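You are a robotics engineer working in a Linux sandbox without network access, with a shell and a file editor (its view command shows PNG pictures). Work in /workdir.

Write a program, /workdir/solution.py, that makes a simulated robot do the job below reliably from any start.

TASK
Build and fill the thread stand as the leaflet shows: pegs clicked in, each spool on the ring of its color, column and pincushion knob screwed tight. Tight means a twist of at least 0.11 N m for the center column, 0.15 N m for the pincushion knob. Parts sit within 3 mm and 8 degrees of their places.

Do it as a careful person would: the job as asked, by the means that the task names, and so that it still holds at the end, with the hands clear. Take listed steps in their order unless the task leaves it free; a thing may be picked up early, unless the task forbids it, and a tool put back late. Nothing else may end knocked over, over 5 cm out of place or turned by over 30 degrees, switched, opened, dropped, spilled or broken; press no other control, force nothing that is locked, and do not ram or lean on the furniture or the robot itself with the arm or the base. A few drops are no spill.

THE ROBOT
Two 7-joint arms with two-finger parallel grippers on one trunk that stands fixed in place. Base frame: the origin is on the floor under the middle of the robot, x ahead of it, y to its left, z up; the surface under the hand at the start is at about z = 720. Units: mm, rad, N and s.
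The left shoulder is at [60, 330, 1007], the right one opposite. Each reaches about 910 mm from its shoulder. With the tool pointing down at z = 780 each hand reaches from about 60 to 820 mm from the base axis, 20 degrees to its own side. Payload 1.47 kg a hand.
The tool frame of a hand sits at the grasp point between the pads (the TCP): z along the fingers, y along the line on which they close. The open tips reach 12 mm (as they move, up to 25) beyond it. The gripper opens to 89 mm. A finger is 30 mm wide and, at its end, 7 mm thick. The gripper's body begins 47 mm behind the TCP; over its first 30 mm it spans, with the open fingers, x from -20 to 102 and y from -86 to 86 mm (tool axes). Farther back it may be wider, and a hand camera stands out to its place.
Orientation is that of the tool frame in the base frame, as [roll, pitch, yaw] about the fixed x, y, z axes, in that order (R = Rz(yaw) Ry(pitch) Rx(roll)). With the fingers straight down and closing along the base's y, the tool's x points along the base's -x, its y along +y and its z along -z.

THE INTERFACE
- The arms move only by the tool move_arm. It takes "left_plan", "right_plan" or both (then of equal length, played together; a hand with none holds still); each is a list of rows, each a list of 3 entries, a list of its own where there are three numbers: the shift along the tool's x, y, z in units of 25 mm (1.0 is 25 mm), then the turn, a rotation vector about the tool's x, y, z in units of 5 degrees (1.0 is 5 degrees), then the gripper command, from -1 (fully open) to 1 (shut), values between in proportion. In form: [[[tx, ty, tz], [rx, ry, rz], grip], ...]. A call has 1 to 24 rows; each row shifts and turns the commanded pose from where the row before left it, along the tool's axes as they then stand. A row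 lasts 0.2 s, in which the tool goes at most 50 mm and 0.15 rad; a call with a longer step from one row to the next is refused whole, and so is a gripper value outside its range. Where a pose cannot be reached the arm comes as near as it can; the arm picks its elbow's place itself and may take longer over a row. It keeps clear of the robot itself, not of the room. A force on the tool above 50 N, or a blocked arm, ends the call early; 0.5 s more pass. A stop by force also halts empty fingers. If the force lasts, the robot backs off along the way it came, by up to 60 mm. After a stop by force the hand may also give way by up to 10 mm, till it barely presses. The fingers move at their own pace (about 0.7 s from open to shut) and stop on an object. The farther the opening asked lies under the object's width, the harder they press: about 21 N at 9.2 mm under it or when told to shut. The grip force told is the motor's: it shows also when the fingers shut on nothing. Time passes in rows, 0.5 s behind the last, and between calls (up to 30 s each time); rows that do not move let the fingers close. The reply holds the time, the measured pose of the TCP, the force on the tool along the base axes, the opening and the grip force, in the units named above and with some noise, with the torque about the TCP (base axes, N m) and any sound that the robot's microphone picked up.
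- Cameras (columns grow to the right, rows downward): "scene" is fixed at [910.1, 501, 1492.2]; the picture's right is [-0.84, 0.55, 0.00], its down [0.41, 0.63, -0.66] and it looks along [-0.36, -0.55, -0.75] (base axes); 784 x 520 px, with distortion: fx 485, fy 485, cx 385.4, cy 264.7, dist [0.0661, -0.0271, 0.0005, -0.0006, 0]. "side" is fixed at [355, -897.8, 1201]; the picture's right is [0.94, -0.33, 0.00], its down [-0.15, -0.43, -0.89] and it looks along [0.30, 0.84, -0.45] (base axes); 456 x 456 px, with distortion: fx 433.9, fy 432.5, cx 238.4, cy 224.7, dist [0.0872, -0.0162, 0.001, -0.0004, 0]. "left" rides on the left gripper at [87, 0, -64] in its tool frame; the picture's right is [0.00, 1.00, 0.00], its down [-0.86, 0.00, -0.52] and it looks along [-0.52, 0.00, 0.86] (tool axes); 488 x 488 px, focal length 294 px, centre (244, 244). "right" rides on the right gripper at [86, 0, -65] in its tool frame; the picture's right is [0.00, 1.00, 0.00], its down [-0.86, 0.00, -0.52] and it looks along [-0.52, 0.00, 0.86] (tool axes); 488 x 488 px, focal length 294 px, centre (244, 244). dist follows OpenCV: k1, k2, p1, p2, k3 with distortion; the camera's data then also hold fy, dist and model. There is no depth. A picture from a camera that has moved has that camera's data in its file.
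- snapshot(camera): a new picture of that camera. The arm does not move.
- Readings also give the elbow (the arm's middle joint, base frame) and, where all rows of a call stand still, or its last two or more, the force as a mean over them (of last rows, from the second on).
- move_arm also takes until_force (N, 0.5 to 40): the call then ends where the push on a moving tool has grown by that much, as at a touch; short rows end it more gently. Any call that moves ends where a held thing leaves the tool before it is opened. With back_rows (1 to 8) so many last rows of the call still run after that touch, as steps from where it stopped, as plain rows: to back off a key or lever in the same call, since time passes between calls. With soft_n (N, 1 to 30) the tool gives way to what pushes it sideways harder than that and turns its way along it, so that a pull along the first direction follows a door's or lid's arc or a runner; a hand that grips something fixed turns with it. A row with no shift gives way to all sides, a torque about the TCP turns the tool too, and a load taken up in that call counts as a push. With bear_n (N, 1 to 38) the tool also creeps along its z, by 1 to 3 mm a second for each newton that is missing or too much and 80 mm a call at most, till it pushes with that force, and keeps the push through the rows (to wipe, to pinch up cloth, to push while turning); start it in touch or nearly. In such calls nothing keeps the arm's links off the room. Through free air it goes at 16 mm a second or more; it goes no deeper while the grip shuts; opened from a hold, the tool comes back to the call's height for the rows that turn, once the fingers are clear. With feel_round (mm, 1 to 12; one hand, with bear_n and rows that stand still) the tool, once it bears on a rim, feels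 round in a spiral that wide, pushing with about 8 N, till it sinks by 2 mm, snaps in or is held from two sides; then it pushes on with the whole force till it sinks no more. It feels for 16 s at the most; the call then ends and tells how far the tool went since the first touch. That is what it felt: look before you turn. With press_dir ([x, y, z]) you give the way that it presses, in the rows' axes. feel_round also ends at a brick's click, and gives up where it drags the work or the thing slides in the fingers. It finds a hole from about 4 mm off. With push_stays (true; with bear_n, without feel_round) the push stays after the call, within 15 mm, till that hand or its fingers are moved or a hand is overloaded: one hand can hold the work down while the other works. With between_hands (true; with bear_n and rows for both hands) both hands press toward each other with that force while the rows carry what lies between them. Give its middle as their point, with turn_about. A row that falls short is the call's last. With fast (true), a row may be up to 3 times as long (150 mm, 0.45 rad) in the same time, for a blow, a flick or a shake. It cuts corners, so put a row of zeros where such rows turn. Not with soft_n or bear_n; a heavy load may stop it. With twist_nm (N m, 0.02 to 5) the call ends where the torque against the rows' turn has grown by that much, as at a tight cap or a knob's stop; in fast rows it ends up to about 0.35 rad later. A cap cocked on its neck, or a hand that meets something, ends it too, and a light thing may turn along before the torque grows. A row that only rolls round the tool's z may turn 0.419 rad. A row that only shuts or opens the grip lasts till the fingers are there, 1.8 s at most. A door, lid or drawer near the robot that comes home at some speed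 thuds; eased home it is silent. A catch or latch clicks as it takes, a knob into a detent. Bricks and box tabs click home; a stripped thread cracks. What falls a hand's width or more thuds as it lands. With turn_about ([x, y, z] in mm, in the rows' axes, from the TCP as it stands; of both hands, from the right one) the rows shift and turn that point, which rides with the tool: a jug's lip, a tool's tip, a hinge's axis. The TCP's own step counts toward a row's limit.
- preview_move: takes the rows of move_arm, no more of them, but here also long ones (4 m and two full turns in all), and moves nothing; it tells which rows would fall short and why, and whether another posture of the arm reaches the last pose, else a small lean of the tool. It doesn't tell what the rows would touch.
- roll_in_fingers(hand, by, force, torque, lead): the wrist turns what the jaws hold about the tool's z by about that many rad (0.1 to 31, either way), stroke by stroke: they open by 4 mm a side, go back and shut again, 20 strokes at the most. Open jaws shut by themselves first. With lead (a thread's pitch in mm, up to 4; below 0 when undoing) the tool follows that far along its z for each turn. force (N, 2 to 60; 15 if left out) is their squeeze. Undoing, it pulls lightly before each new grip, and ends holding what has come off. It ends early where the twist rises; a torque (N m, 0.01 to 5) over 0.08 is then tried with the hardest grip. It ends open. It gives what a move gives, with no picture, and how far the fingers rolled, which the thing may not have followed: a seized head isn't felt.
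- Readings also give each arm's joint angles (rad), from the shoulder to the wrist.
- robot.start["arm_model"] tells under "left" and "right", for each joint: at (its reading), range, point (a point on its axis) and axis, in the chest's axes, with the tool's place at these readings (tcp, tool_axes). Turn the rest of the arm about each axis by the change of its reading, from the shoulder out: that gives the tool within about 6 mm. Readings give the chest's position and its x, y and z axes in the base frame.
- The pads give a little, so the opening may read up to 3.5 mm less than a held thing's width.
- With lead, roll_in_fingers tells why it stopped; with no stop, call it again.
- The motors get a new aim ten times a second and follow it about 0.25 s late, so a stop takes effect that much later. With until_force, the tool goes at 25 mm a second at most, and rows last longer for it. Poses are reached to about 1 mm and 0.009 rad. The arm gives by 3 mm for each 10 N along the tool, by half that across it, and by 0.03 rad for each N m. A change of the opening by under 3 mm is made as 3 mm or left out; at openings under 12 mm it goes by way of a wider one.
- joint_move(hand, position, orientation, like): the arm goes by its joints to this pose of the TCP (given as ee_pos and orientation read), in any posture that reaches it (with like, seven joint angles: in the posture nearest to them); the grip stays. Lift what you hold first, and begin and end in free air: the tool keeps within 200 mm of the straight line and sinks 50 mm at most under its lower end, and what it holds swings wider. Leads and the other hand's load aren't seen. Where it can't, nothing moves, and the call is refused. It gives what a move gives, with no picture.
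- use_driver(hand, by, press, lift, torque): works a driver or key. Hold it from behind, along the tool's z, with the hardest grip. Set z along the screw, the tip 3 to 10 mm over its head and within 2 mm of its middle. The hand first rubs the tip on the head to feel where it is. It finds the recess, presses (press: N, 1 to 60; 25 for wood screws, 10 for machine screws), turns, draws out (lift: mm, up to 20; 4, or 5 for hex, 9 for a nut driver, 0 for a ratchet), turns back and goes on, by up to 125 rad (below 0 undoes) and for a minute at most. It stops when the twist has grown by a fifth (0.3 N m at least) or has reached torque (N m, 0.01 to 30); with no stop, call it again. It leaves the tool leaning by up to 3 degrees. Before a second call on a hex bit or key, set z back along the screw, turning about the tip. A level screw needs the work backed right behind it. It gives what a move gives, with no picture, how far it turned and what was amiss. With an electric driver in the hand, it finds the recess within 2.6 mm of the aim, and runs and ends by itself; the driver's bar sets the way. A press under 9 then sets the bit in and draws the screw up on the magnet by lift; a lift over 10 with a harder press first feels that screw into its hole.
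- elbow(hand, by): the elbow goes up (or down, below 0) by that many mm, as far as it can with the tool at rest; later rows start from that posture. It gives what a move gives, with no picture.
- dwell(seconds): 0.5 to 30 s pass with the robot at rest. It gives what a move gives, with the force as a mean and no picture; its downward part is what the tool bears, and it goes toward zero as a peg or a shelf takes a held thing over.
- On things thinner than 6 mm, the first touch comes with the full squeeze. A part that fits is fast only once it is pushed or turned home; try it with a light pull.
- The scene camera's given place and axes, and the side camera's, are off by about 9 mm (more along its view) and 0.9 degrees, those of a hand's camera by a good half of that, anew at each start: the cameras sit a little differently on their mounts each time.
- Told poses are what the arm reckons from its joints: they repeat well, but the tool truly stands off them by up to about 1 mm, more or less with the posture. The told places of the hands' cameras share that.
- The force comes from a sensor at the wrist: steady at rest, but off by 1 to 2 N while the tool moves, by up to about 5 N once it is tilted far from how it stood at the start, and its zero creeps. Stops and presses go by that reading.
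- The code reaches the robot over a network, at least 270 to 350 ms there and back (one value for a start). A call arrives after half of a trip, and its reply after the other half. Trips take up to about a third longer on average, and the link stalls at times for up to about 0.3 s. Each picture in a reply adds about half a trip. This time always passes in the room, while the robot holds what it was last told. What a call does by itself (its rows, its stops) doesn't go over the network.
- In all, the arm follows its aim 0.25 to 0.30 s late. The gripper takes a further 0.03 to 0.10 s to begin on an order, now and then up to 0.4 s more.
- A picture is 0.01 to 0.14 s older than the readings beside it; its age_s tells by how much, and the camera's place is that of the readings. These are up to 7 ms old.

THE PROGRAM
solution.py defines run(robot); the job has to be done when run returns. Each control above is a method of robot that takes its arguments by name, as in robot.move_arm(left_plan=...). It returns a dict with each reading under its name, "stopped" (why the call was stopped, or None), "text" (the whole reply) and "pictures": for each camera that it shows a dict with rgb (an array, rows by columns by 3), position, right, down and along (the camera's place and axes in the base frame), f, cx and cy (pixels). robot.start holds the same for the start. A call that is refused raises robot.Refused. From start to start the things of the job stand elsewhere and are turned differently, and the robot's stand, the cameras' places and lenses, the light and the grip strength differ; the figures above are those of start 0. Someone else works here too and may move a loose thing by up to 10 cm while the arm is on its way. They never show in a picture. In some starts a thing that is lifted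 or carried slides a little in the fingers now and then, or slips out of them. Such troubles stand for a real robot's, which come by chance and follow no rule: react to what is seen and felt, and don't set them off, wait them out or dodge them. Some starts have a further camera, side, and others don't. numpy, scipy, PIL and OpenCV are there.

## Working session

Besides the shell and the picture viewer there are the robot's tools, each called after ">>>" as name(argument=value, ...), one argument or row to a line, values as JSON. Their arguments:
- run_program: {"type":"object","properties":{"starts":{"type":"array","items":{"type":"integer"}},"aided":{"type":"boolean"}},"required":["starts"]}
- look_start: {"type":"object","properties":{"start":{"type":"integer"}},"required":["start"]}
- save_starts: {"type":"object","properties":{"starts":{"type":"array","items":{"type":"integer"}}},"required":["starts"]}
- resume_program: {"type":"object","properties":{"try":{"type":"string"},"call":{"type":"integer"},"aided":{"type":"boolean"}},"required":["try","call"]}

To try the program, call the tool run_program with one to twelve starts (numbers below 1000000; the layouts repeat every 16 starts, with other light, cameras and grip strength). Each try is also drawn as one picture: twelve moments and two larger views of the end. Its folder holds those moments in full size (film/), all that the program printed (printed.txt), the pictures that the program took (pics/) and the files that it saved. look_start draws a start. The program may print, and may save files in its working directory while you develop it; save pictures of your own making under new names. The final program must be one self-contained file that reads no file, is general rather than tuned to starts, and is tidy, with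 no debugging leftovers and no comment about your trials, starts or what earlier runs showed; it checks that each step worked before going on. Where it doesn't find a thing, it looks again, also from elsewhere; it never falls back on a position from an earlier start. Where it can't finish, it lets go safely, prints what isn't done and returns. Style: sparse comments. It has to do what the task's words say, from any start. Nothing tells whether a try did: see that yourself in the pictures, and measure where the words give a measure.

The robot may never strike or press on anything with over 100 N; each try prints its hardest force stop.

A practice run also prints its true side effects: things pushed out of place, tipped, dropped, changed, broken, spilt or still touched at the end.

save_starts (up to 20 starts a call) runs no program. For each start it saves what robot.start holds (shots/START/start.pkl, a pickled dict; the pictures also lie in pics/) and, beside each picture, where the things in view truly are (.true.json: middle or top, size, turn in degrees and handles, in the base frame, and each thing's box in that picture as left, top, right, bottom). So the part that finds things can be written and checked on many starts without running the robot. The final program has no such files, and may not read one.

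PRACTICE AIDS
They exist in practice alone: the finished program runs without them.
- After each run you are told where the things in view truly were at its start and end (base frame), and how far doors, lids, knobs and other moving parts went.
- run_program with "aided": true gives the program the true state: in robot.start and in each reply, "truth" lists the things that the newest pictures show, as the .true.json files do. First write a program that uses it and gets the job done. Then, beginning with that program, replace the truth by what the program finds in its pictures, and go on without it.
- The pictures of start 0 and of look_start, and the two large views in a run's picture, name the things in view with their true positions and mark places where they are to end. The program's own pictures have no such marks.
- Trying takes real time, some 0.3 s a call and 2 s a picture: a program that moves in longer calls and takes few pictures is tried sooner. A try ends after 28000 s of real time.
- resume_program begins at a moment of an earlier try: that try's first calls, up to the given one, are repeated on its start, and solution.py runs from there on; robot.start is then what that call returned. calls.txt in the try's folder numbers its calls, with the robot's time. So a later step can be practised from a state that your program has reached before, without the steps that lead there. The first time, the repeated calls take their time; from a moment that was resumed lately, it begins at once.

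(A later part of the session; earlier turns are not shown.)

```bash
cd /workdir; cat src/d_world.py
```

```text
# ---------------------------------------------------------------- the work place

TABLE_GUESS, MAT_THICKNESS = 720.0, 6.0
LEAFLET_SLOPE, LEAFLET_HEIGHT, LEAFLET_WIDTH = np.radians(60), 260.0, 420.0
AREA = np.array([[380.0, -660.0], [960.0, 660.0]])


def convincing(model, pose, score):
    """A spool or a lying peg needs a good match, as a ring or a rim on wood looks somewhat like one."""
    return score > (0.5 if model is PEG and pose.tilt > 0.5 else 0.45 if model.kind == "spool" else 0.3)


def on_plane(view, pixel, z):
    ray = view.camera.R @ np.r_[(np.asarray(pixel) - view.centre) / view.f, 1]
    return view.camera.p + ray * (z - view.camera.p[2]) / min(ray[2], -0.05)


def spot_rings(view, z):
    """The base's rough pose in one view, and the pixels of the rings that agree with it."""
    blobs = []
    for color in COLORS:
        mask = cv2.morphologyEx(np.uint8(view.labels == LABEL[color]), cv2.MORPH_OPEN, np.ones((3, 3)))
        _, _, stats, centres = cv2.connectedComponentsWithStats(mask)
        blobs += [(color, c, on_plane(view, c, z)) for c, s in zip(centres[1:], stats[1:]) if s[4] > 150]
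    best = None, {}
    for (first, _, a), (second, _, b) in itertools.combinations(blobs, 2):
        seen, known = b - a, RINGS[second] - RINGS[first]
        if first == second or abs(np.linalg.norm(seen) / np.linalg.norm(known) - 1) > 0.1:
            continue
        pose = standing([0, 0, 0], np.arctan2(seen[1], seen[0]) - np.arctan2(known[1], known[0]))
        pose = pose.shifted((a + b) / 2 - pose((RINGS[first] + RINGS[second]) / 2))
        agree = {color: pixel for color, pixel, at in blobs if np.linalg.norm(pose(RINGS[color]) - at) < 7}
        around = view.label(pose([108 * heading(angle) for angle in range(19)]))
        if len(agree) > max(3, len(best[1])) and (around == LABEL["mat"]).sum() > 0.4 * (around != UNSEEN).sum():
            best = pose, agree
    return best


def calibrate(views, z, felt):
    """The camera's error on its mount and the base's pose, from views of the rings. None if they don't agree."""
    sights = [(view, *spot_rings(view, z + BASE_HEIGHT)) for view in views]
    sights = [sight for sight in sights if sight[2]]
    if len(sights) < 4:
        return None
    start = np.r_[np.zeros(6), sights[0][1].p, sights[0][1].yaw]
    slack = np.r_[[10] * 3, [0.02] * 3, 100, 100, 10, 1]

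    def base_at(x):
        return standing([*x[6:8], z if felt else x[8]], x[9])

    def solve(guess, marks, scale):
        def errors(x):
            parts = [(x - start) / slack]
            for view, points, pixels, normals in marks:
                view.correct(x[:6])
                error = view.project(base_at(x)(points)) - pixels
                parts.append(error.ravel() if normals is None else (error * normals).sum(1))
            return np.concatenate(parts)
        return least_squares(errors, guess, loss="cauchy", f_scale=scale, x_scale=slack).x

    x = solve(start, [(view, [RINGS[c] for c in rings], np.array(list(rings.values())), None)
                      for view, _, rings in sights], 3.0)
    spokes = np.array([heading(angle) for angle in np.linspace(0, 2 * np.pi, 40, endpoint=False)] * 6)
    points = np.repeat(list(RINGS.values()), 40, 0) + RING_RADIUS * spokes
    inner = np.hypot(*points[:, :2].T) < 76
    points, tangents = points[inner], np.cross(UP, spokes[inner])
    for reach in (6, 4, 3, 2):
        base, marks, misfits = base_at(x), [], []
        for view, _, _ in sights:
            view.correct(x[:6])
            normals = view.normals(base(points), tangents @ base.R.T)
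            offsets, weights = view.edges(base(points), normals, reach)
            pixels = view.project(base(points)) + offsets[:, None] * normals
            marks.append((view, points, pixels, normals * weights[:, None]))
            misfits.append(np.median(np.abs(offsets) + 2 * (weights < 0.3)))
        x = solve(x, marks, 0.4)
    log("misfits", np.round(misfits, 2))  # dbg
    return (x[:6], base_at(x)) if max(misfits[-4:]) < 2 else None


def floor_cells(step, z):
    xs, ys = (np.arange(lo, hi, step) for lo, hi in AREA.T)
    return np.stack(np.broadcast_arrays(xs[:, None], ys, z), -1)


def share_showing(views, material, cells):
    labels = np.array([view.label(cells) for view in views])
    return (labels == LABEL[material]).sum(0) / np.maximum((labels != UNSEEN).sum(0), 1)


def largest_patch(mask):
    count, patches, stats, _ = cv2.connectedComponentsWithStats(
        cv2.morphologyEx(np.uint8(mask), cv2.MORPH_OPEN, np.ones((3, 3))))
    return patches == (1 + stats[1:, 4].argmax() if count > 1 else -1)


@dataclass(eq=False)
class Part:
    model: Model
    pose: Pose = None
    seat: object = None
    inspected: bool = False
    misses: tuple = ()
    views: tuple = ()

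    @property
    def name(self):
        return f"{self.model.color} spool" if self.model.color else self.model.kind

    @property
    def centre(self):
        return self.pose(self.model.middle)


class World:
    """What stands where."""

    def __init__(self, base, views):
        self.base = base
        self.mat_z = base.p[2]
        self.table_z = self.mat_z - MAT_THICKNESS
        cells = floor_cells(2.0, self.mat_z)
        patch = largest_patch(share_showing(views, "mat", cells) > 0.5)
        centre, size, angle = cv2.minAreaRect(np.float32(cells[patch][:, :2]))
        self.mat, self.mat_size = standing([*centre, self.mat_z], np.radians(angle)), np.array(size) + 2
        self.leaflet = self.find_leaflet(views)
        self.leaflet_points = self.cover_leaflet()
        self.holders, self.parts, self.phantoms = [], [], []

    def find_leaflet(self, views):
        """The leaflet's lower edge: behind the base, the line where the table's wood gives way to bluer paper."""
        cells = np.stack(np.broadcast_arrays(np.arange(110, 270, 2.0)[:, None], np.arange(-450, 450, 6.0), 0.0), -1)
        best = 0.06, None
        for yaw in np.radians(np.arange(-14, 15)):
            frame, steps, counts = standing([*self.base.p[:2], self.table_z], yaw), 0, 0
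            for view in views:
                index = view.index(frame(cells))
                blueness = 2 * np.log(view.smooth[index][..., 2] / view.smooth[index][..., 0])
                seen = ~np.isin(view.labels[index], [UNSEEN, LABEL["mat"]])
                seen = seen[4:] & seen[:-4]
                steps, counts = steps + np.clip(blueness[4:] - blueness[:-4], -0.1, 0.4) * seen, counts + seen
            steps = cv2.blur(steps / np.maximum(counts, 1), (int(LEAFLET_WIDTH / 6) + 1, 3), borderType=cv2.BORDER_CONSTANT)
            if steps.max() > best[0]:
                best = steps.max(), Pose(frame(cells[2:][np.unravel_index(steps.argmax(), steps.shape)]), frame.R)
        log("leaflet", round(best[0], 2))  # dbg
        return best[1]

    def cover_leaflet(self):
        if self.leaflet is None:
            return np.zeros((0, 3))
        half, points = LEAFLET_WIDTH / 2, []
        for z in np.arange(0, LEAFLET_HEIGHT, 6.0):
            x = z / np.tan(LEAFLET_SLOPE)
            points += [(x, y, z) for y in np.linspace(-half, half, 60)]
            points += [(back, y, z) for back in np.arange(x, 200, 12) for y in (-half, half)]
        return self.leaflet(points)

    def on_leaflet(self, points):
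        if self.leaflet is None:
            return np.zeros(points.shape[:-1], bool)
        q = self.leaflet.local(points)
        return (q[..., 0] > 0) & (np.abs(q[..., 1]) < LEAFLET_WIDTH / 2)

    def inside_mat(self, points):
        return (self.mat_size / 2 - np.abs(self.mat.local(points)[..., :2])).min(-1)

    def ground(self, points, margin=0.0):
        """The height of whatever lies under the points: table, mat, base or tier."""
        out = np.linalg.norm((points - self.base.p)[..., :2], axis=-1) - margin
        tier = (COLUMN_SHOULDER + DISC) * any(part.seat for part in self.parts if part.model is TIER)
        return (self.table_z + MAT_THICKNESS * (self.inside_mat(points) > -margin)
                + BASE_HEIGHT * (out < BASE.radius) + tier * (out < TIER.radius))

    def things(self, *left_out):
        return ([(BASE, self.base)] + [(HOLDER, pose) for pose in self.holders]
                + [(part.model, part.pose) for part in self.parts if part.pose and part not in left_out])

    def holder_of(self, pose):
        return next((holder for holder in self.holders if np.linalg.norm(holder.p - pose.p) < 6), None)

    def empty_holders(self):
        taken = [self.holder_of(part.pose) for part in self.parts if part.pose]
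        return [holder for holder in self.holders if not any(holder is other for other in taken)]

    def move_base(self, pose):
        for part in self.parts:
            if part.seat:
                part.pose = pose @ self.base.inverse() @ part.pose
        self.base = pose

    def level_under(self, model, pose):
        """The height of the ground that bears the part, or None where it may tip over an edge."""
        level = self.ground(pose(model.hull), 2).max()
        return level if self.ground(pose(model.points.mean(0)), -3) > level - 1 else None

    def settle(self, model, pose, views, others=(), radius=5.0):
        """Measures a loose part. A lying column is tried both ways round, as its rod is hard to make out."""
        fits = [self.fit_at_rest(model, pose, views, others, radius)]
        if model is COLUMN and pose.tilt > 1:
            fits.append(self.fit_at_rest(model, fits[0][0] @ Pose(UP * COLUMN_SHOULDER, DOWN), views, others, 5))
            fits = [(pose, score * np.clip(rod_contrast(pose, views) / 2, 0.3, 1)) for pose, score in fits]
        pose, score = max(fits, key=lambda hit: hit[1])
        if model is PEG and abs(pose.axis[2]) < 0.8:
            # The edges of the mat and the base look like a lying peg, but they go on.
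            further = [pose.shifted(side * PEG.height * pose.axis) for side in (-1, 1)]
            further += [pose.turned(side * 0.8 * UP, self.base.p) for side in (-1, 1) if self.ground(pose.p, 40) > self.mat_z + 1]
            log("   ends", pose(PEG.middle).round(), round(score, 2), [round(float(match(PEG, other, views, grid(2), others).max()), 2) for other in further])  # dbg
            score -= max(max(match(PEG, other, views, grid(2), others).max() for other in further) - 0.3, 0)
        return pose, score

    def fit_at_rest(self, model, guess, views, others, radius):
        """On even ground a part stands or lies level, unless it clearly leans on something."""
        pose, score = track(model, guess, views, [8, 8, 4, 0.2, 0.2, 0.3], others, grid(radius))
        fits = []
        for near in (pose, guess.shifted(pose(model.middle) - guess(model.middle)))[:1 + (model is KNOB)]:
            rest = min(rest_tilts(model), key=lambda tilt: abs(tilt - near.tilt))
            flat = near.turned(unit(np.cross(UP, near.axis)) * (rest - near.tilt), near(model.middle))
            level = self.level_under(model, flat)
            if level is not None:
                flat = flat.shifted(UP * (level - flat(model.hull)[:, 2].min()))
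                fits.append(track(model, flat, views, [8, 8, 0.3, 0.003, 0.003, 0.3], others, grid(3)))
        return max(fits + [(pose, score * (0.8 if fits else 1))], key=lambda hit: hit[1])

    def search(self, model, views, others, count=1, near=None, radius=130):
        """Up to count places where the views show such a part, best first."""
        plain = Model("tier", model.solids[0], step=model.step) if model is TIER else model
        found, tried, others = [], [], list(others)
        for score, pose in sorted(self.hints(plain, views, near, radius), key=lambda hint: -hint[0]):
            centre = pose(model.middle)
            alike = [between(pose.axis, old.axis) for old in tried if np.linalg.norm(old(model.middle) - centre) < 14]
            if len(tried) > 4 + 4 * count or score < 0.1:
                break
            if len(alike) > 2 or min(alike, default=1) < 0.4 or any(overlap(model, pose, *other) for other in others):
                continue
            close = closest_views(views, centre)
            if not any(view.shows(model, pose, others) > 0.4 for view in close):
                continue
            tried.append(pose)
            if model is TIER:
                pose, _ = self.settle(plain, pose, close, others)
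                pose = max((pose @ standing([0, 0, 0], yaw) for yaw in np.radians(np.arange(0, 90, 3))),
                           key=lambda turned: match(model, turned, close)[0])
            found.append(self.settle(model, pose, close, others, 3.0))
        chosen = []
        for pose, score in sorted(found, key=lambda hit: self.refuted(model, hit[0]) - hit[1]):
            free = not any(overlap(model, pose, *other) for other in others)
            if convincing(model, pose, score) and free and len(chosen) < count:
                chosen.append((pose, score))
                others.append((model, pose))
        return chosen

    def refuted(self, model, pose):
        """How often a close look has shown no such part at this place."""
        return sum(kind is model and np.linalg.norm(pose(model.middle) - at) < 8 for kind, at in self.phantoms)

    def hints(self, model, views, near, radius):
        """Rough poses at rest, with their matches, wherever the views show the part's colour."""
        spacing = 48 if model.kind == "tier" else 24
        for spot in self.likely_spots(model, views, spacing, near is None):
            if near is not None and np.linalg.norm((spot - near)[:2]) > radius + spacing:
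                continue
            places = spot + grid(0.72 * spacing, 2.4)
            places[:, 2] = self.ground(places)
            places = places[~self.on_leaflet(places)]
            close = closest_views(views, spot + UP * self.ground(spot))
            for pose in rest_poses(model) if len(places) else ():
                scores = match(model, pose.shifted(places[len(places) // 2]), close, places - places[len(places) // 2])
                yield scores.max(), pose.shifted(places[scores.argmax()])

    def likely_spots(self, model, views, spacing, far_and_wide):
        material = model.color or {"column": "walnut", "knob": "pink", "bobbin": "grey"}.get(model.kind, "wood")
        cells = floor_cells(3.0, 0.0)
        cells[..., 2] = self.ground(cells) + (45 if model is RACKED_PEG else {"knob": 22, "spool": 15}.get(model.kind, 4))
        share = share_showing(views, material, cells) * ~self.on_leaflet(cells)
        if model.kind == "peg":
            share = share * (self.inside_mat(cells) > (0 if far_and_wide else -70))
        share = cv2.blur(share, (2, 2) if model.kind == "peg" else (3, 3))
        size = spacing // 3
        best = cv2.dilate(share, np.ones((size, size)), anchor=(size // 2, size // 2))[::size, ::size]
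        spots = cells[::size, ::size] * [1, 1, 0]
        if model is RACKED_PEG or model.kind == "tier" and far_and_wide:
            best[np.linalg.norm((spots - self.base.p)[..., :2], axis=-1) < BASE.radius - 20] = 0
        return spots[best > 0.4]


def closest_views(views, point, count=4):
    showing = [view for view in views if (view.label(point + grid(10, 10)) != UNSEEN).any()]
    return sorted(showing, key=lambda view: np.linalg.norm(view.camera.p - point))[:count]


def rod_contrast(column, views):
    """How much the place of the column's rod differs in colour from both of its sides."""
    axis, contrasts = column(np.arange(COLUMN_SHOULDER + 5, COLUMN.height - 2)[:, None] * UP), []
    for view in views:
        points = axis + np.array([-6, -1.5, 0, 1.5, 6])[:, None, None] * unit(np.cross(column.axis, view.camera.p - axis))
        shade = view.smooth[view.index(points)]
        difference = np.linalg.norm(shade[1:-1] - shade[[0, -1], None], axis=-1).mean(1).min(0)
        contrasts += list(difference[(view.label(points) != UNSEEN).all(0)])
    return np.median(contrasts) if len(contrasts) > 5 else 1.6


def rest_tilts(model):
    return {RACKED_PEG: [0], KNOB: [0, 1.12], COLUMN: [0, 1.585]}.get(
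        model, [0] if model.kind == "tier" else [0, np.pi / 2, np.pi])


def grounded(model, tilt, turn):
    """The part tilted and just touching the ground, with its middle over the origin."""
    pose = Pose(np.zeros(3), rot(heading(np.radians(turn)) * tilt))
    return pose.shifted(-pose(model.middle) * [1, 1, 0] - UP * pose(model.hull)[:, 2].min())


def rest_poses(model):
    """The ways in which a part can stand or lie."""
    turns = {COLUMN: range(0, 360, 12), KNOB: range(0, 360, 30), PEG: range(0, 180, 6)}.get(model, range(0, 180, 15))
    return [grounded(model, tilt, turn) for tilt in rest_tilts(model)[:2] for turn in (turns if tilt else [0])]


def overlap(model, pose, other, other_pose):
    distance = np.linalg.norm(pose(model.middle) - other_pose(other.middle))
    if other is HOLDER or distance > model.size + other.size:
        return False
    if model.kind == "spool" and other is PEG and np.abs(other_pose.local(pose([0 * UP, 40 * UP]))[:, :2]).max() < 2.5:
        return False
    if model is other and distance < 1.5 * min(model.radius, model.height / 2):
        return True
    return any(b.solids[0].contains(q.local(p(a.solids[0].core())), 0).mean() > 0.2
               for a, p, b, q in ((model, pose, other, other_pose), (other, other_pose, model, pose)))
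```

```bash
cd /workdir; cat src/e_arm.py src/f_plan.py
```

```text
# ---------------------------------------------------------------- the arms

FULL_OPEN = 89.0
WRIST_BACK, WRIST_OFFSET, MAX_STRETCH, FULL_STRETCH = 247.0, 76.0, 639.0, 646.0
ROW_SHIFT, ROW_TURN, MAX_ROWS = 47.0, 0.145, 24
STROKE, LEAD = 4.7, 1.0
SAG, SPREAD = 0.9, 0.3  # mm that the outstretched arm gives upward and outward for each newton of push


class Setback(Exception):
    """Something didn't work out, but can be tried again."""


class Trouble(Exception):
    """The job can't go on."""


def tool_pose(coords):
    """Coords are the TCP's place, its yaw, and its lean about the base's x and y."""
    return Pose(np.array(coords[:3], float), rot([*coords[4:], 0]) @ rot(UP * coords[3]) @ DOWN)


def row(start, end, opening):
    turn = Rotation.from_matrix(start.R.T @ end.R).as_rotvec(degrees=True)
    return [(start.local(end.p) / 25).tolist(), (turn / 5).tolist(), float(np.clip(1 - 2 * opening / FULL_OPEN, -1, 1))]


class Arm:
    def __init__(self, robot, name):
        self.robot, self.name, self.side = robot, name, 1 if name == "left" else -1
        self.shoulder = np.array(robot.start["chest position"]) + [60, 330 * self.side, 0]
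        self.opening = FULL_OPEN
        self.mount, self.white = np.zeros(6), None
        self.offset, self.lens_offset, self.lens_gaps = np.zeros(3), np.zeros(3), []
        self.held = self.hold = None
        self.clicks = 0
        self.read(robot.start)
        self.tare()
        self.came_from = self.pose.p

    def read(self, reply, trust=0.0):
        """Takes in the readings. Trust is the weight of the reckoned aim against the measured pose."""
        self.reply = reply
        self.pose = Pose(reply[f"{self.name}_ee_pos"] + self.offset,
                         Rotation.from_euler("xyz", reply[f"{self.name}_orientation"]).as_matrix())
        self.width = reply[f"{self.name}_gripper_width"]
        self.joints = reply[f"{self.name}_joint angles"]
        self.strain = np.array([reply[f"{self.name}_ft_force"][2], reply[f"{self.name}_wrist_torque"][2]])
        self.clicks += bool(re.search("heard:.*(snap|click)", reply.get("text", "")))
        if trust:
            miss = Rotation.from_matrix(self.aim.R @ self.pose.R.T).as_rotvec()
            self.aim = Pose(self.pose.p + np.clip(trust * (self.aim.p - self.pose.p), -0.7, 0.7),
                            rot(trust * miss) @ self.pose.R)
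        else:
            self.aim = self.pose
        log_reply(self, reply)  # dbg

    def align(self, shift):
        """Shifts the camera's told places, and the readings of the TCP into agreement with them."""
        self.lens_offset, self.offset = shift, shift + np.mean(self.lens_gaps, 0)
        self.pose, self.aim = self.pose.shifted(self.offset), self.aim.shifted(self.offset)

    def tare(self):
        self.zero = self.strain

    @property
    def load(self):
        return (self.strain - self.zero)[0]

    @property
    def twist(self):
        return (self.strain - self.zero)[1]

    def wrist(self, pose):
        return pose.p - WRIST_BACK * pose.axis - self.shoulder

    def bearing(self, pose):
        x, y, _ = self.wrist(pose)
        return np.arctan2(y, x)

    def winding(self, pose):
        """How far the last joint is turned from its end stop, at which the camera faces the shoulder."""
        x = rot(swing(pose.axis, -UP)) @ pose.R[:, 0]
        return (self.side * (np.arctan2(-x[1], -x[0]) - self.bearing(pose)) + 0.1) % (2 * np.pi) - 0.1

    def coords(self, pose):
        return np.r_[pose.p, self.bearing(pose) + self.side * self.winding(pose), swing(-UP, pose.axis)[:2]]

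    def stretch(self, pose):
        wrist = self.wrist(pose)
        along = wrist @ pose.axis
        return np.hypot(along, np.linalg.norm(wrist - along * pose.axis) - WRIST_OFFSET)

    def reaches(self, pose, limit=MAX_STRETCH):
        margin = 0.25 + 0.5 * between(pose.axis, -UP)
        return (self.stretch(pose) < limit and np.linalg.norm(self.wrist(pose)[:2]) > 270
                and margin < self.winding(pose) < 5.9 - margin)

    def drawn_in(self, pose):
        while self.stretch(pose) > MAX_STRETCH - 2:
            pose = pose.shifted(-3 * heading(self.bearing(pose)))
        return pose

    def facing(self, point, winding, pitch=0.0):
        """The tool pointing down at a place, with its camera tipped up by the pitch."""
        x, y, _ = np.array(point, float) - self.shoulder
        pose = tool_pose([*point, np.arctan2(y, x) + self.side * winding, 0, 0])
        return pose @ Pose(np.zeros(3), rot([0, pitch, 0]))

    def steps(self, start, waypoints, shift=ROW_SHIFT, turn=ROW_TURN):
        poses = [start]
        for goal in waypoints:
            a, b = self.coords(poses[-1]), self.coords(goal)
            angle = abs(b[3] - a[3]) + np.linalg.norm((b - a)[4:]) + 1e-6
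            count = max(np.linalg.norm((b - a)[:3]) / shift, angle / turn)
            poses += [tool_pose(c) for c in np.linspace(a, b, int(np.ceil(count)) + 1)[1:]]
        return poses

    def move(self, *waypoints, opening=None, shift=ROW_SHIFT, rest=0, **options):
        """Goes through the waypoints; False if a touch or a limit ended that early."""
        self.opening = self.opening if opening is None else opening
        self.came_from = self.aim.p if waypoints else self.came_from
        poses = self.steps(self.aim, waypoints, shift)
        poses += poses[-1:] * rest
        for i in range(0, len(poses) - 1, MAX_ROWS):
            piece = poses[i:i + MAX_ROWS + 1]
            plan = [row(a, b, self.opening) for a, b in zip(piece, piece[1:])]
            reply = self.robot.move_arm(**{f"{self.name}_plan": plan}, **options)
            arrived = not reply["stopped"] and "out of reach" not in reply["text"]
            self.aim = piece[-1]
            self.read(reply, 0.7 * (arrived and "bear_n" not in options))
            if not arrived:
                return False
        return True

    def go(self, *waypoints, **options):
        if not self.move(*waypoints, **options):
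            raise self.setback()

    def setback(self):
        return Setback(f"the {self.name} arm didn't get there: {self.reply['stopped'] or 'out of reach'}")

    def grip(self, opening):
        self.move(opening=opening, rest=1)

    def sink(self, over, z, pace=3.0):
        """Comes in under a pose, then goes straight down to a height or till it touches."""
        self.aim = self.pose
        self.move(over.shifted(-2 * UP), over.shifted(UP * (z - over.p[2])), until_force=3, shift=pace)

    def feel(self, over, z, force):
        """The height at which the tool is held up under a pose."""
        self.go(over, rest=1)
        self.tare()
        self.sink(over, z)
        self.push(force, over.p)
        height = self.pose.p[2]
        self.ease()
        return height

    def probe(self, over, floor, mouth, drop, radius, force):
        """Feels for a hole under a pose and at six spots round it; True once the tool has dropped below the mouth."""
        self.go(over, rest=1)
        self.tare()
        for aside in [np.zeros(3)] + [radius * heading(i * np.pi / 3) for i in range(6)]:
            if aside.any():
                raised = self.aim.shifted(3.5 * UP)
                over = over.shifted(UP * (raised.p[2] - over.p[2]))
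                self.go(raised, over.shifted(aside), rest=1)
            self.sink(over.shifted(aside), floor)
            if self.pose.p[2] > mouth - drop - 1:
                self.push(force, over.p + aside)
            log("probe", (self.pose.p - over.p)[:2].round(1), round(self.pose.p[2] - mouth, 1), round(self.load, 1))  # dbg
            height = self.pose.p[2]
            self.ease()
            if height < mouth - drop:
                return True
            mouth = max(height, mouth - 0.4)
        return False

    def push(self, force, over):
        """Presses down till something clicks or the force is reached, and keeps the tool over the spot."""
        clicks, floor = self.clicks, self.pose.p[2] - 8
        for _ in range(4 + int(force / 3)):
            more = min(force - self.load, 4.5)
            if more < 1 or self.clicks > clicks or self.pose.p[2] < floor:
                break
            inward = -0.7 * SPREAD * more * heading(self.bearing(self.pose))
            self.move(self.aim.shifted(inward - SAG * more * UP + 0.7 * (over - self.pose.p) * [1, 1, 0]), rest=1)

    def ease(self):
        """Takes the push off."""
        if self.load > 2:
            self.move(self.aim.shifted(self.load * (SAG * UP + 0.7 * SPREAD * heading(self.bearing(self.pose)))), rest=1)

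    def roll(self, angle, pace=0.4):
        """Turns about the tool's own axis."""
        count = int(np.ceil(abs(angle) / pace))
        plan = [row(self.aim, self.aim @ standing([0, 0, 0], angle / count), self.opening) for _ in range(count)]
        if plan:
            self.read(self.robot.move_arm(**{f"{self.name}_plan": plan}))

    def wind_back(self):
        self.roll(self.side * self.joints[6] - STROKE / 2)

    def screw_stroke(self, axis, twist):
        """Turns clockwise about an upright axis, following the thread; False if the twist rose first."""
        angles = np.arange(0, self.side * self.joints[6] + STROKE / 2, 0.14)[1:]
        return self.move(*[self.aim.turned(-UP * angle, axis).shifted(-UP * LEAD * angle / (2 * np.pi))
                           for angle in angles], twist_nm=twist)

    def could(self, *waypoints):
        poses = self.steps(self.aim, waypoints, 2000, 1.5)[:MAX_ROWS + 1]
        plan = [row(a, b, self.opening) for a, b in zip(poses, poses[1:])]
        try:
            text = self.robot.preview_move(**{f"{self.name}_plan": plan})["text"]
        except self.robot.Refused:
            return True
        log("preview", text)  # dbg
        return "fall short" not in text

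    def snapshot(self):
        picture = self.robot.snapshot(camera=self.name)["pictures"][self.name]
        self.lens_gaps.append(picture["position"] - self.pose(LENS) + self.offset)
        return {**picture, "position": picture["position"] + self.lens_offset}, self.width

    def look(self):
        view = View(*self.snapshot(), self.mount, self.white)
        log_view(self, view)  # dbg
        return view
# ---------------------------------------------------------------- grasps and paths

@dataclass
class Zone:
    """A stretch of a part's axis that the pads can hold, and where along it and how deep they best do so."""
    low: float
    high: float
    width: float
    height: float
    depth: float


ZONES = {
    "column": [Zone(27, 66, 24, 52, 12), Zone(68, 93, 6, 84, 8)],
    "peg": [Zone(20, 66, 7, 54, 9)],
    "spool": [Zone(0, 44, 30, 32, 12)],
    "tier": [Zone(DISC, HUB_TOP, 23.8, 12, 4.2)],
    "bobbin": [Zone(0, 11.5, 20.6, 6, 4.2)],
    "knob": [Zone(17, 27, 42.6, 22, 10)],
}
SPINS = np.radians(np.arange(0, 360, 10))
BETWEEN_PINS = np.radians([45, 135, 225, 315])


@dataclass
class Grasp:
    zone: Zone
    pitch: float
    depth: float

    def tool(self, spin):
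        """The tool's pose in the part's frame."""
        R = rot(UP * spin) @ DOWN @ rot([0, self.pitch, 0])
        # A short part is held near the pads' lower corner, where they reach farthest down its side.
        short = self.zone.high < 12 or self.zone.high - self.zone.low < 15 and abs(self.pitch) < 0.7
        aside = np.clip(-35 * self.pitch, -7, 7) * short
        return Pose(UP * self.zone.height - R @ [aside, 0, tip_reach(self.zone.width) - self.depth], R)

    def contact(self):
        """The length of the part's axis that lies between the pads."""
        x, _, z = self.tool(0).local(np.arange(self.zone.low, self.zone.high, 0.5)[:, None] * UP).T
        return 0.5 * ((np.abs(x) < 14) & (z < tip_reach(self.zone.width) - min(2, self.zone.width / 7))).sum()


@dataclass
class Plan:
    arm: Arm
    grasp: Grasp
    start: Pose
    pick: Pose
    opening: float
    goal: Pose
    place: Pose


class Room:
    """Tells how much space the gripper has."""

    def __init__(self, world, *left_out):
        self.world = world
        self.points = np.vstack([pose(model.cloud) for model, pose in world.things(*left_out)] + [world.leaflet_points])

    def around(self, point, radius=330):
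        nearby = copy.copy(self)
        nearby.points = self.points[np.linalg.norm(self.points - point, axis=1) < radius]
        return nearby

    def gaps(self, pose, opening, margin=1.0, points=None):
        boxes = np.vstack([finger_boxes(opening)[:4] + np.outer([-1, 1], [margin, margin, 0]),
                           BODY_BOXES + np.array([[-4], [4]])])
        q = pose.local(self.points if points is None else points)
        q[:, 1] = np.abs(q[:, 1])
        q = q[((q > boxes[:, 0].min(0) - 25) & (q < boxes[:, 1].max(0) + 25)).all(1)][:, None]
        outside = np.maximum(np.maximum(boxes[:, 0] - q, q - boxes[:, 1]), 0)
        return np.r_[np.sqrt((outside ** 2).sum(-1).min(1, initial=625)), 25]

    def headroom(self, pose, opening):
        fingers, body = pose(corners(finger_boxes(opening))), pose(corners(BODY_BOXES))
        fingers = np.linspace(fingers[:, :4], fingers[:, 4:], 6)
        return min((fingers[..., 2] - self.world.ground(fingers, 3)).min(), body[..., 2].min() - self.world.mat_z - 8)

    def clearance(self, pose, opening, held=None, hold=None):
        gap = min(self.gaps(pose, opening).min(), self.headroom(pose, opening))
        if held:
            x, y, z = (pose @ hold).local(self.points).T
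            beside, beyond = np.hypot(x, y) - held.radius, np.maximum(-z, z - held.height)
            gap = min(gap, np.hypot(np.maximum(beside, 0), np.maximum(beyond, 0)).min(initial=25),
                      (pose @ hold)(held.cloud)[:, 2].min() - self.world.mat_z)
        return gap

    def crowding(self, pose, opening, shut, ways, own):
        """A cost that grows as things come close to the gripper at and on its ways to the pose; inf at a clash."""
        if min(self.headroom(pose, opening), self.headroom(pose, shut)) < 0.9:
            return np.inf
        cost = 0
        for shift in [np.zeros(3)] + [way * distance for way in ways for distance in (12, 26, 45)]:
            gaps = self.gaps(pose.shifted(shift), opening)
            if gaps.min() < 1 or self.gaps(pose.shifted(shift), opening, 0, own).min() < 0.9:
                return np.inf
            cost = max(cost, np.exp(-gaps.min() / 6) + 0.2 * np.log1p(np.exp(-gaps / 4).sum()))
        return cost


def release_opening(zone):
    return max(zone.width + 7, 13)


def spins_for(model):
    return BETWEEN_PINS if model is TIER else SPINS


def best_pick(arm, room, part, start, grasp):
    """The cost, tool pose and opening of the best way to take a part with this grasp."""
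    best, own = (np.inf, None, None), start(part.model.cloud)
    for spin in spins_for(part.model):
        pose = start @ grasp.tool(spin)
        if pose.axis[2] > -0.45 or not (arm.reaches(pose) and arm.reaches(pose.shifted(20 * UP))):
            continue
        for spare in (14, 9, 6):
            opening = max(grasp.zone.width + spare, 12.5)
            cost = room.crowding(pose, opening, grasp.zone.width, [-pose.axis, UP], own)
            cost += 2 / spare + 0.04 * abs(arm.winding(pose) - 2) + 2 * abs(pose.R[2, 1]) * (start.tilt > 0.5)
            cost += sum(np.linalg.norm(pose(LENS) - miss(LENS)) < 40 for miss in part.misses)
            if cost < best[0]:
                best = cost, pose, opening
    return best


def best_place(arm, room, model, goal, grasp, winding, lift):
    best, own = (np.inf, None), goal(model.cloud)
    limit = FULL_STRETCH if model in (COLUMN, KNOB) else MAX_STRETCH
    for spin in spins_for(model):
        pose = goal @ grasp.tool(spin)
        if abs(pose.R[2, 1]) < 0.1 and pose.axis[2] < -0.05 and arm.reaches(pose.shifted(lift * UP), limit):
            cost = room.crowding(pose, release_opening(grasp.zone), grasp.zone.width, [UP], own)
            cost += 0.05 * abs(arm.winding(pose) - winding) + max(arm.stretch(pose) - 600, 0) / 200
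            if cost < best[0]:
                best = cost, pose
    return best


def either_way_up(part):
    """The poses that the part can be taken to have, as some have two like ends."""
    if part.model.kind in ("spool", "peg", "bobbin"):
        poses = [part.pose, part.pose @ Pose(UP * part.model.height, DOWN)]
        return [pose for pose in poses if pose.tilt < 2]
    return [part.pose]


def plans(arms, world, part, goals, pitches, least_contact, lift=25.0):
    """Ways to carry the part to one of the goals with one grasp, the likeliest first."""
    model, room = part.model, Room(world, part)
    near_start, near_goals = room.around(part.centre), [room.around(goal.p) for goal in goals]
    for group in pitches:
        options = []
        for arm, zone, pitch, start in itertools.product(arms, ZONES[model.kind], group, either_way_up(part)):
            for depth in np.arange(zone.depth, -5, -max(zone.depth / 8, 0.8)):
                grasp = Grasp(zone, np.radians(pitch), depth)
                if grasp.contact() < min(least_contact, (zone.high - zone.low) * least_contact / 25):
                    break
                pick_cost, pick, opening = best_pick(arm, near_start, part, start, grasp)
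                if pick is None:
                    continue
                places = [(*best_place(arm, near, model, goal, grasp, arm.winding(pick), lift), goal)
                          for goal, near in zip(goals, near_goals)]
                cost, place, goal = min(places, default=(0, None, None),
                                        key=lambda option: option[0] + np.linalg.norm(option[2].p - start.p) / 2000)
                if place is not None:
                    cost += pick_cost + 4 / grasp.contact() + 0.7 * (zone is not ZONES[model.kind][0])
                    cost += max(arm.stretch(pick) - 560, 0) / 300
                    options.append((cost, Plan(arm, grasp, start, pick, opening, goal, place)))
                    break
        yield from (plan for _, plan in sorted(options, key=lambda option: option[0]))


def free_spots(world, part, arms, seat):
    """Roomy places on the mat from where a hand can take the part to its seat."""
    def distances(arm, points):
        return np.linalg.norm((points - arm.shoulder)[..., :2], axis=-1)

    points = Room(world, part).points[::3, :2]
    spots = world.mat(grid(460, 20))
    finishers = [arm for arm in arms if distances(arm, seat) < max(690, min(distances(a, seat) for a in arms) + 1)]
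    spots = spots[(world.inside_mat(spots) > part.model.radius + 8)
                  & np.any([distances(arm, spots) < 680 for arm in finishers], 0)]
    space = np.linalg.norm(spots[:, None, :2] - points, axis=-1).min(1) - part.model.radius
    nearest = min(arms, key=lambda arm: distances(arm, part.centre))
    merit = np.minimum(space, 70) - np.abs(spots[:, 1] - seat[1]) / 12 - np.maximum(distances(nearest, spots) - 660, 0)
    chosen = []
    for i in np.argsort(-merit):
        if space[i] > 4 and len(chosen) < 4 and all(np.linalg.norm(spots[i] - spot) > 55 for spot in chosen):
            chosen.append(spots[i])
    return chosen


def drags(arms, world, part):
    """Arms, poses with the shut fingertips on the part's top, and ways along which to draw it into the open."""
    room, cloud = Room(world, part).around(part.centre), part.pose(part.model.cloud)
    top = np.r_[part.centre[:2], cloud[np.linalg.norm((cloud - part.centre)[:, :2], axis=1) < 15, 2].max()]
    beside = room.points[room.points[:, 2] > cloud[:, 2].min() + 2, :2]

    def merit(way):
        path = top + np.outer([0.3, 0.6, 1], way)
        gaps = np.linalg.norm(path[:, None, :2] - beside, axis=-1).min(1, initial=part.model.radius + 50)
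        distance = min(np.linalg.norm((path[-1] - arm.shoulder)[:2]) for arm in arms)
        return gaps.sum() + min(world.inside_mat(path[-1]), 30) - 2 * max(distance - 640, 0)

    ways = sorted((45 * heading(angle) for angle in SPINS[::2]), key=merit, reverse=True)[:4]
    for way, pitch, arm in itertools.product(ways, (0, 0.25, -0.25, 0.5, -0.5, 0.75), arms):
        options = []
        for winding, aside in itertools.product(np.arange(0.5, 5.6, 0.15), grid(1) * min(part.model.radius / 2, 5)):
            pose = arm.facing(top, winding, pitch)
            pose = pose.shifted(top + aside - pose([-14 * np.sign(pitch), 0, tip_reach(0)]))
            poses = [pose.shifted(shift) for shift in (0 * UP, 15 * UP, 30 * UP, way / 2, way)]
            if all(arm.reaches(each) and room.clearance(each, 0) > 1 for each in poses):
                options.append((min(room.clearance(pose, 0), 6) - np.linalg.norm(aside), pose))
        if options:
            yield arm, max(options, key=lambda option: option[0])[1], way


def route(arm, room, start, goal, opening, held=None, hold=None):
    """Waypoints from the start to the goal that keep clear of things and within reach."""
    ends = [min(room.clearance(pose, opening, held, hold) - 0.5, 14) for pose in (start, goal)]

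    def at(pose, z, back):
        return arm.drawn_in(Pose(np.r_[min(pose.p[0], max(pose.p[0] - back, 520)), pose.p[1], z], pose.R))

    def shortfall(waypoints):
        worst = 0
        for pose in arm.steps(start, waypoints, 18, 0.15)[1:]:
            wanted = min(14, *(gap + 0.15 * np.linalg.norm(pose.p - end.p) for gap, end in zip(ends, (start, goal))))
            worst = max(worst, wanted - room.clearance(pose, opening, held, hold), arm.stretch(pose) - FULL_STRETCH - 1)
            if worst > 15:
                break
        return worst

    top, tried = max(start.p[2], goal.p[2]), []
    options = [[goal]] + [[at(start, top + rise, back), at(goal, top + rise, back), goal]
                          for back in (0, 60, 130) for rise in (0, 30, 65, 110, 160) if top + rise < 1030]
    options += [[at(start, start.p[2] + 30, 0), at(start, z, 130), at(goal, z, 130), at(goal, goal.p[2] + 30, 0), goal]
                for z in (top + 50, 960)]
    for waypoints in options:
        tried.append((shortfall(waypoints), waypoints))
        if tried[-1][0] <= 0:
            break
    log("route", round(min(option[0] for option in tried), 1), len(tried), arm.coords(goal).round(2))  # dbg
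    return min(tried, key=lambda option: option[0])[1]
```

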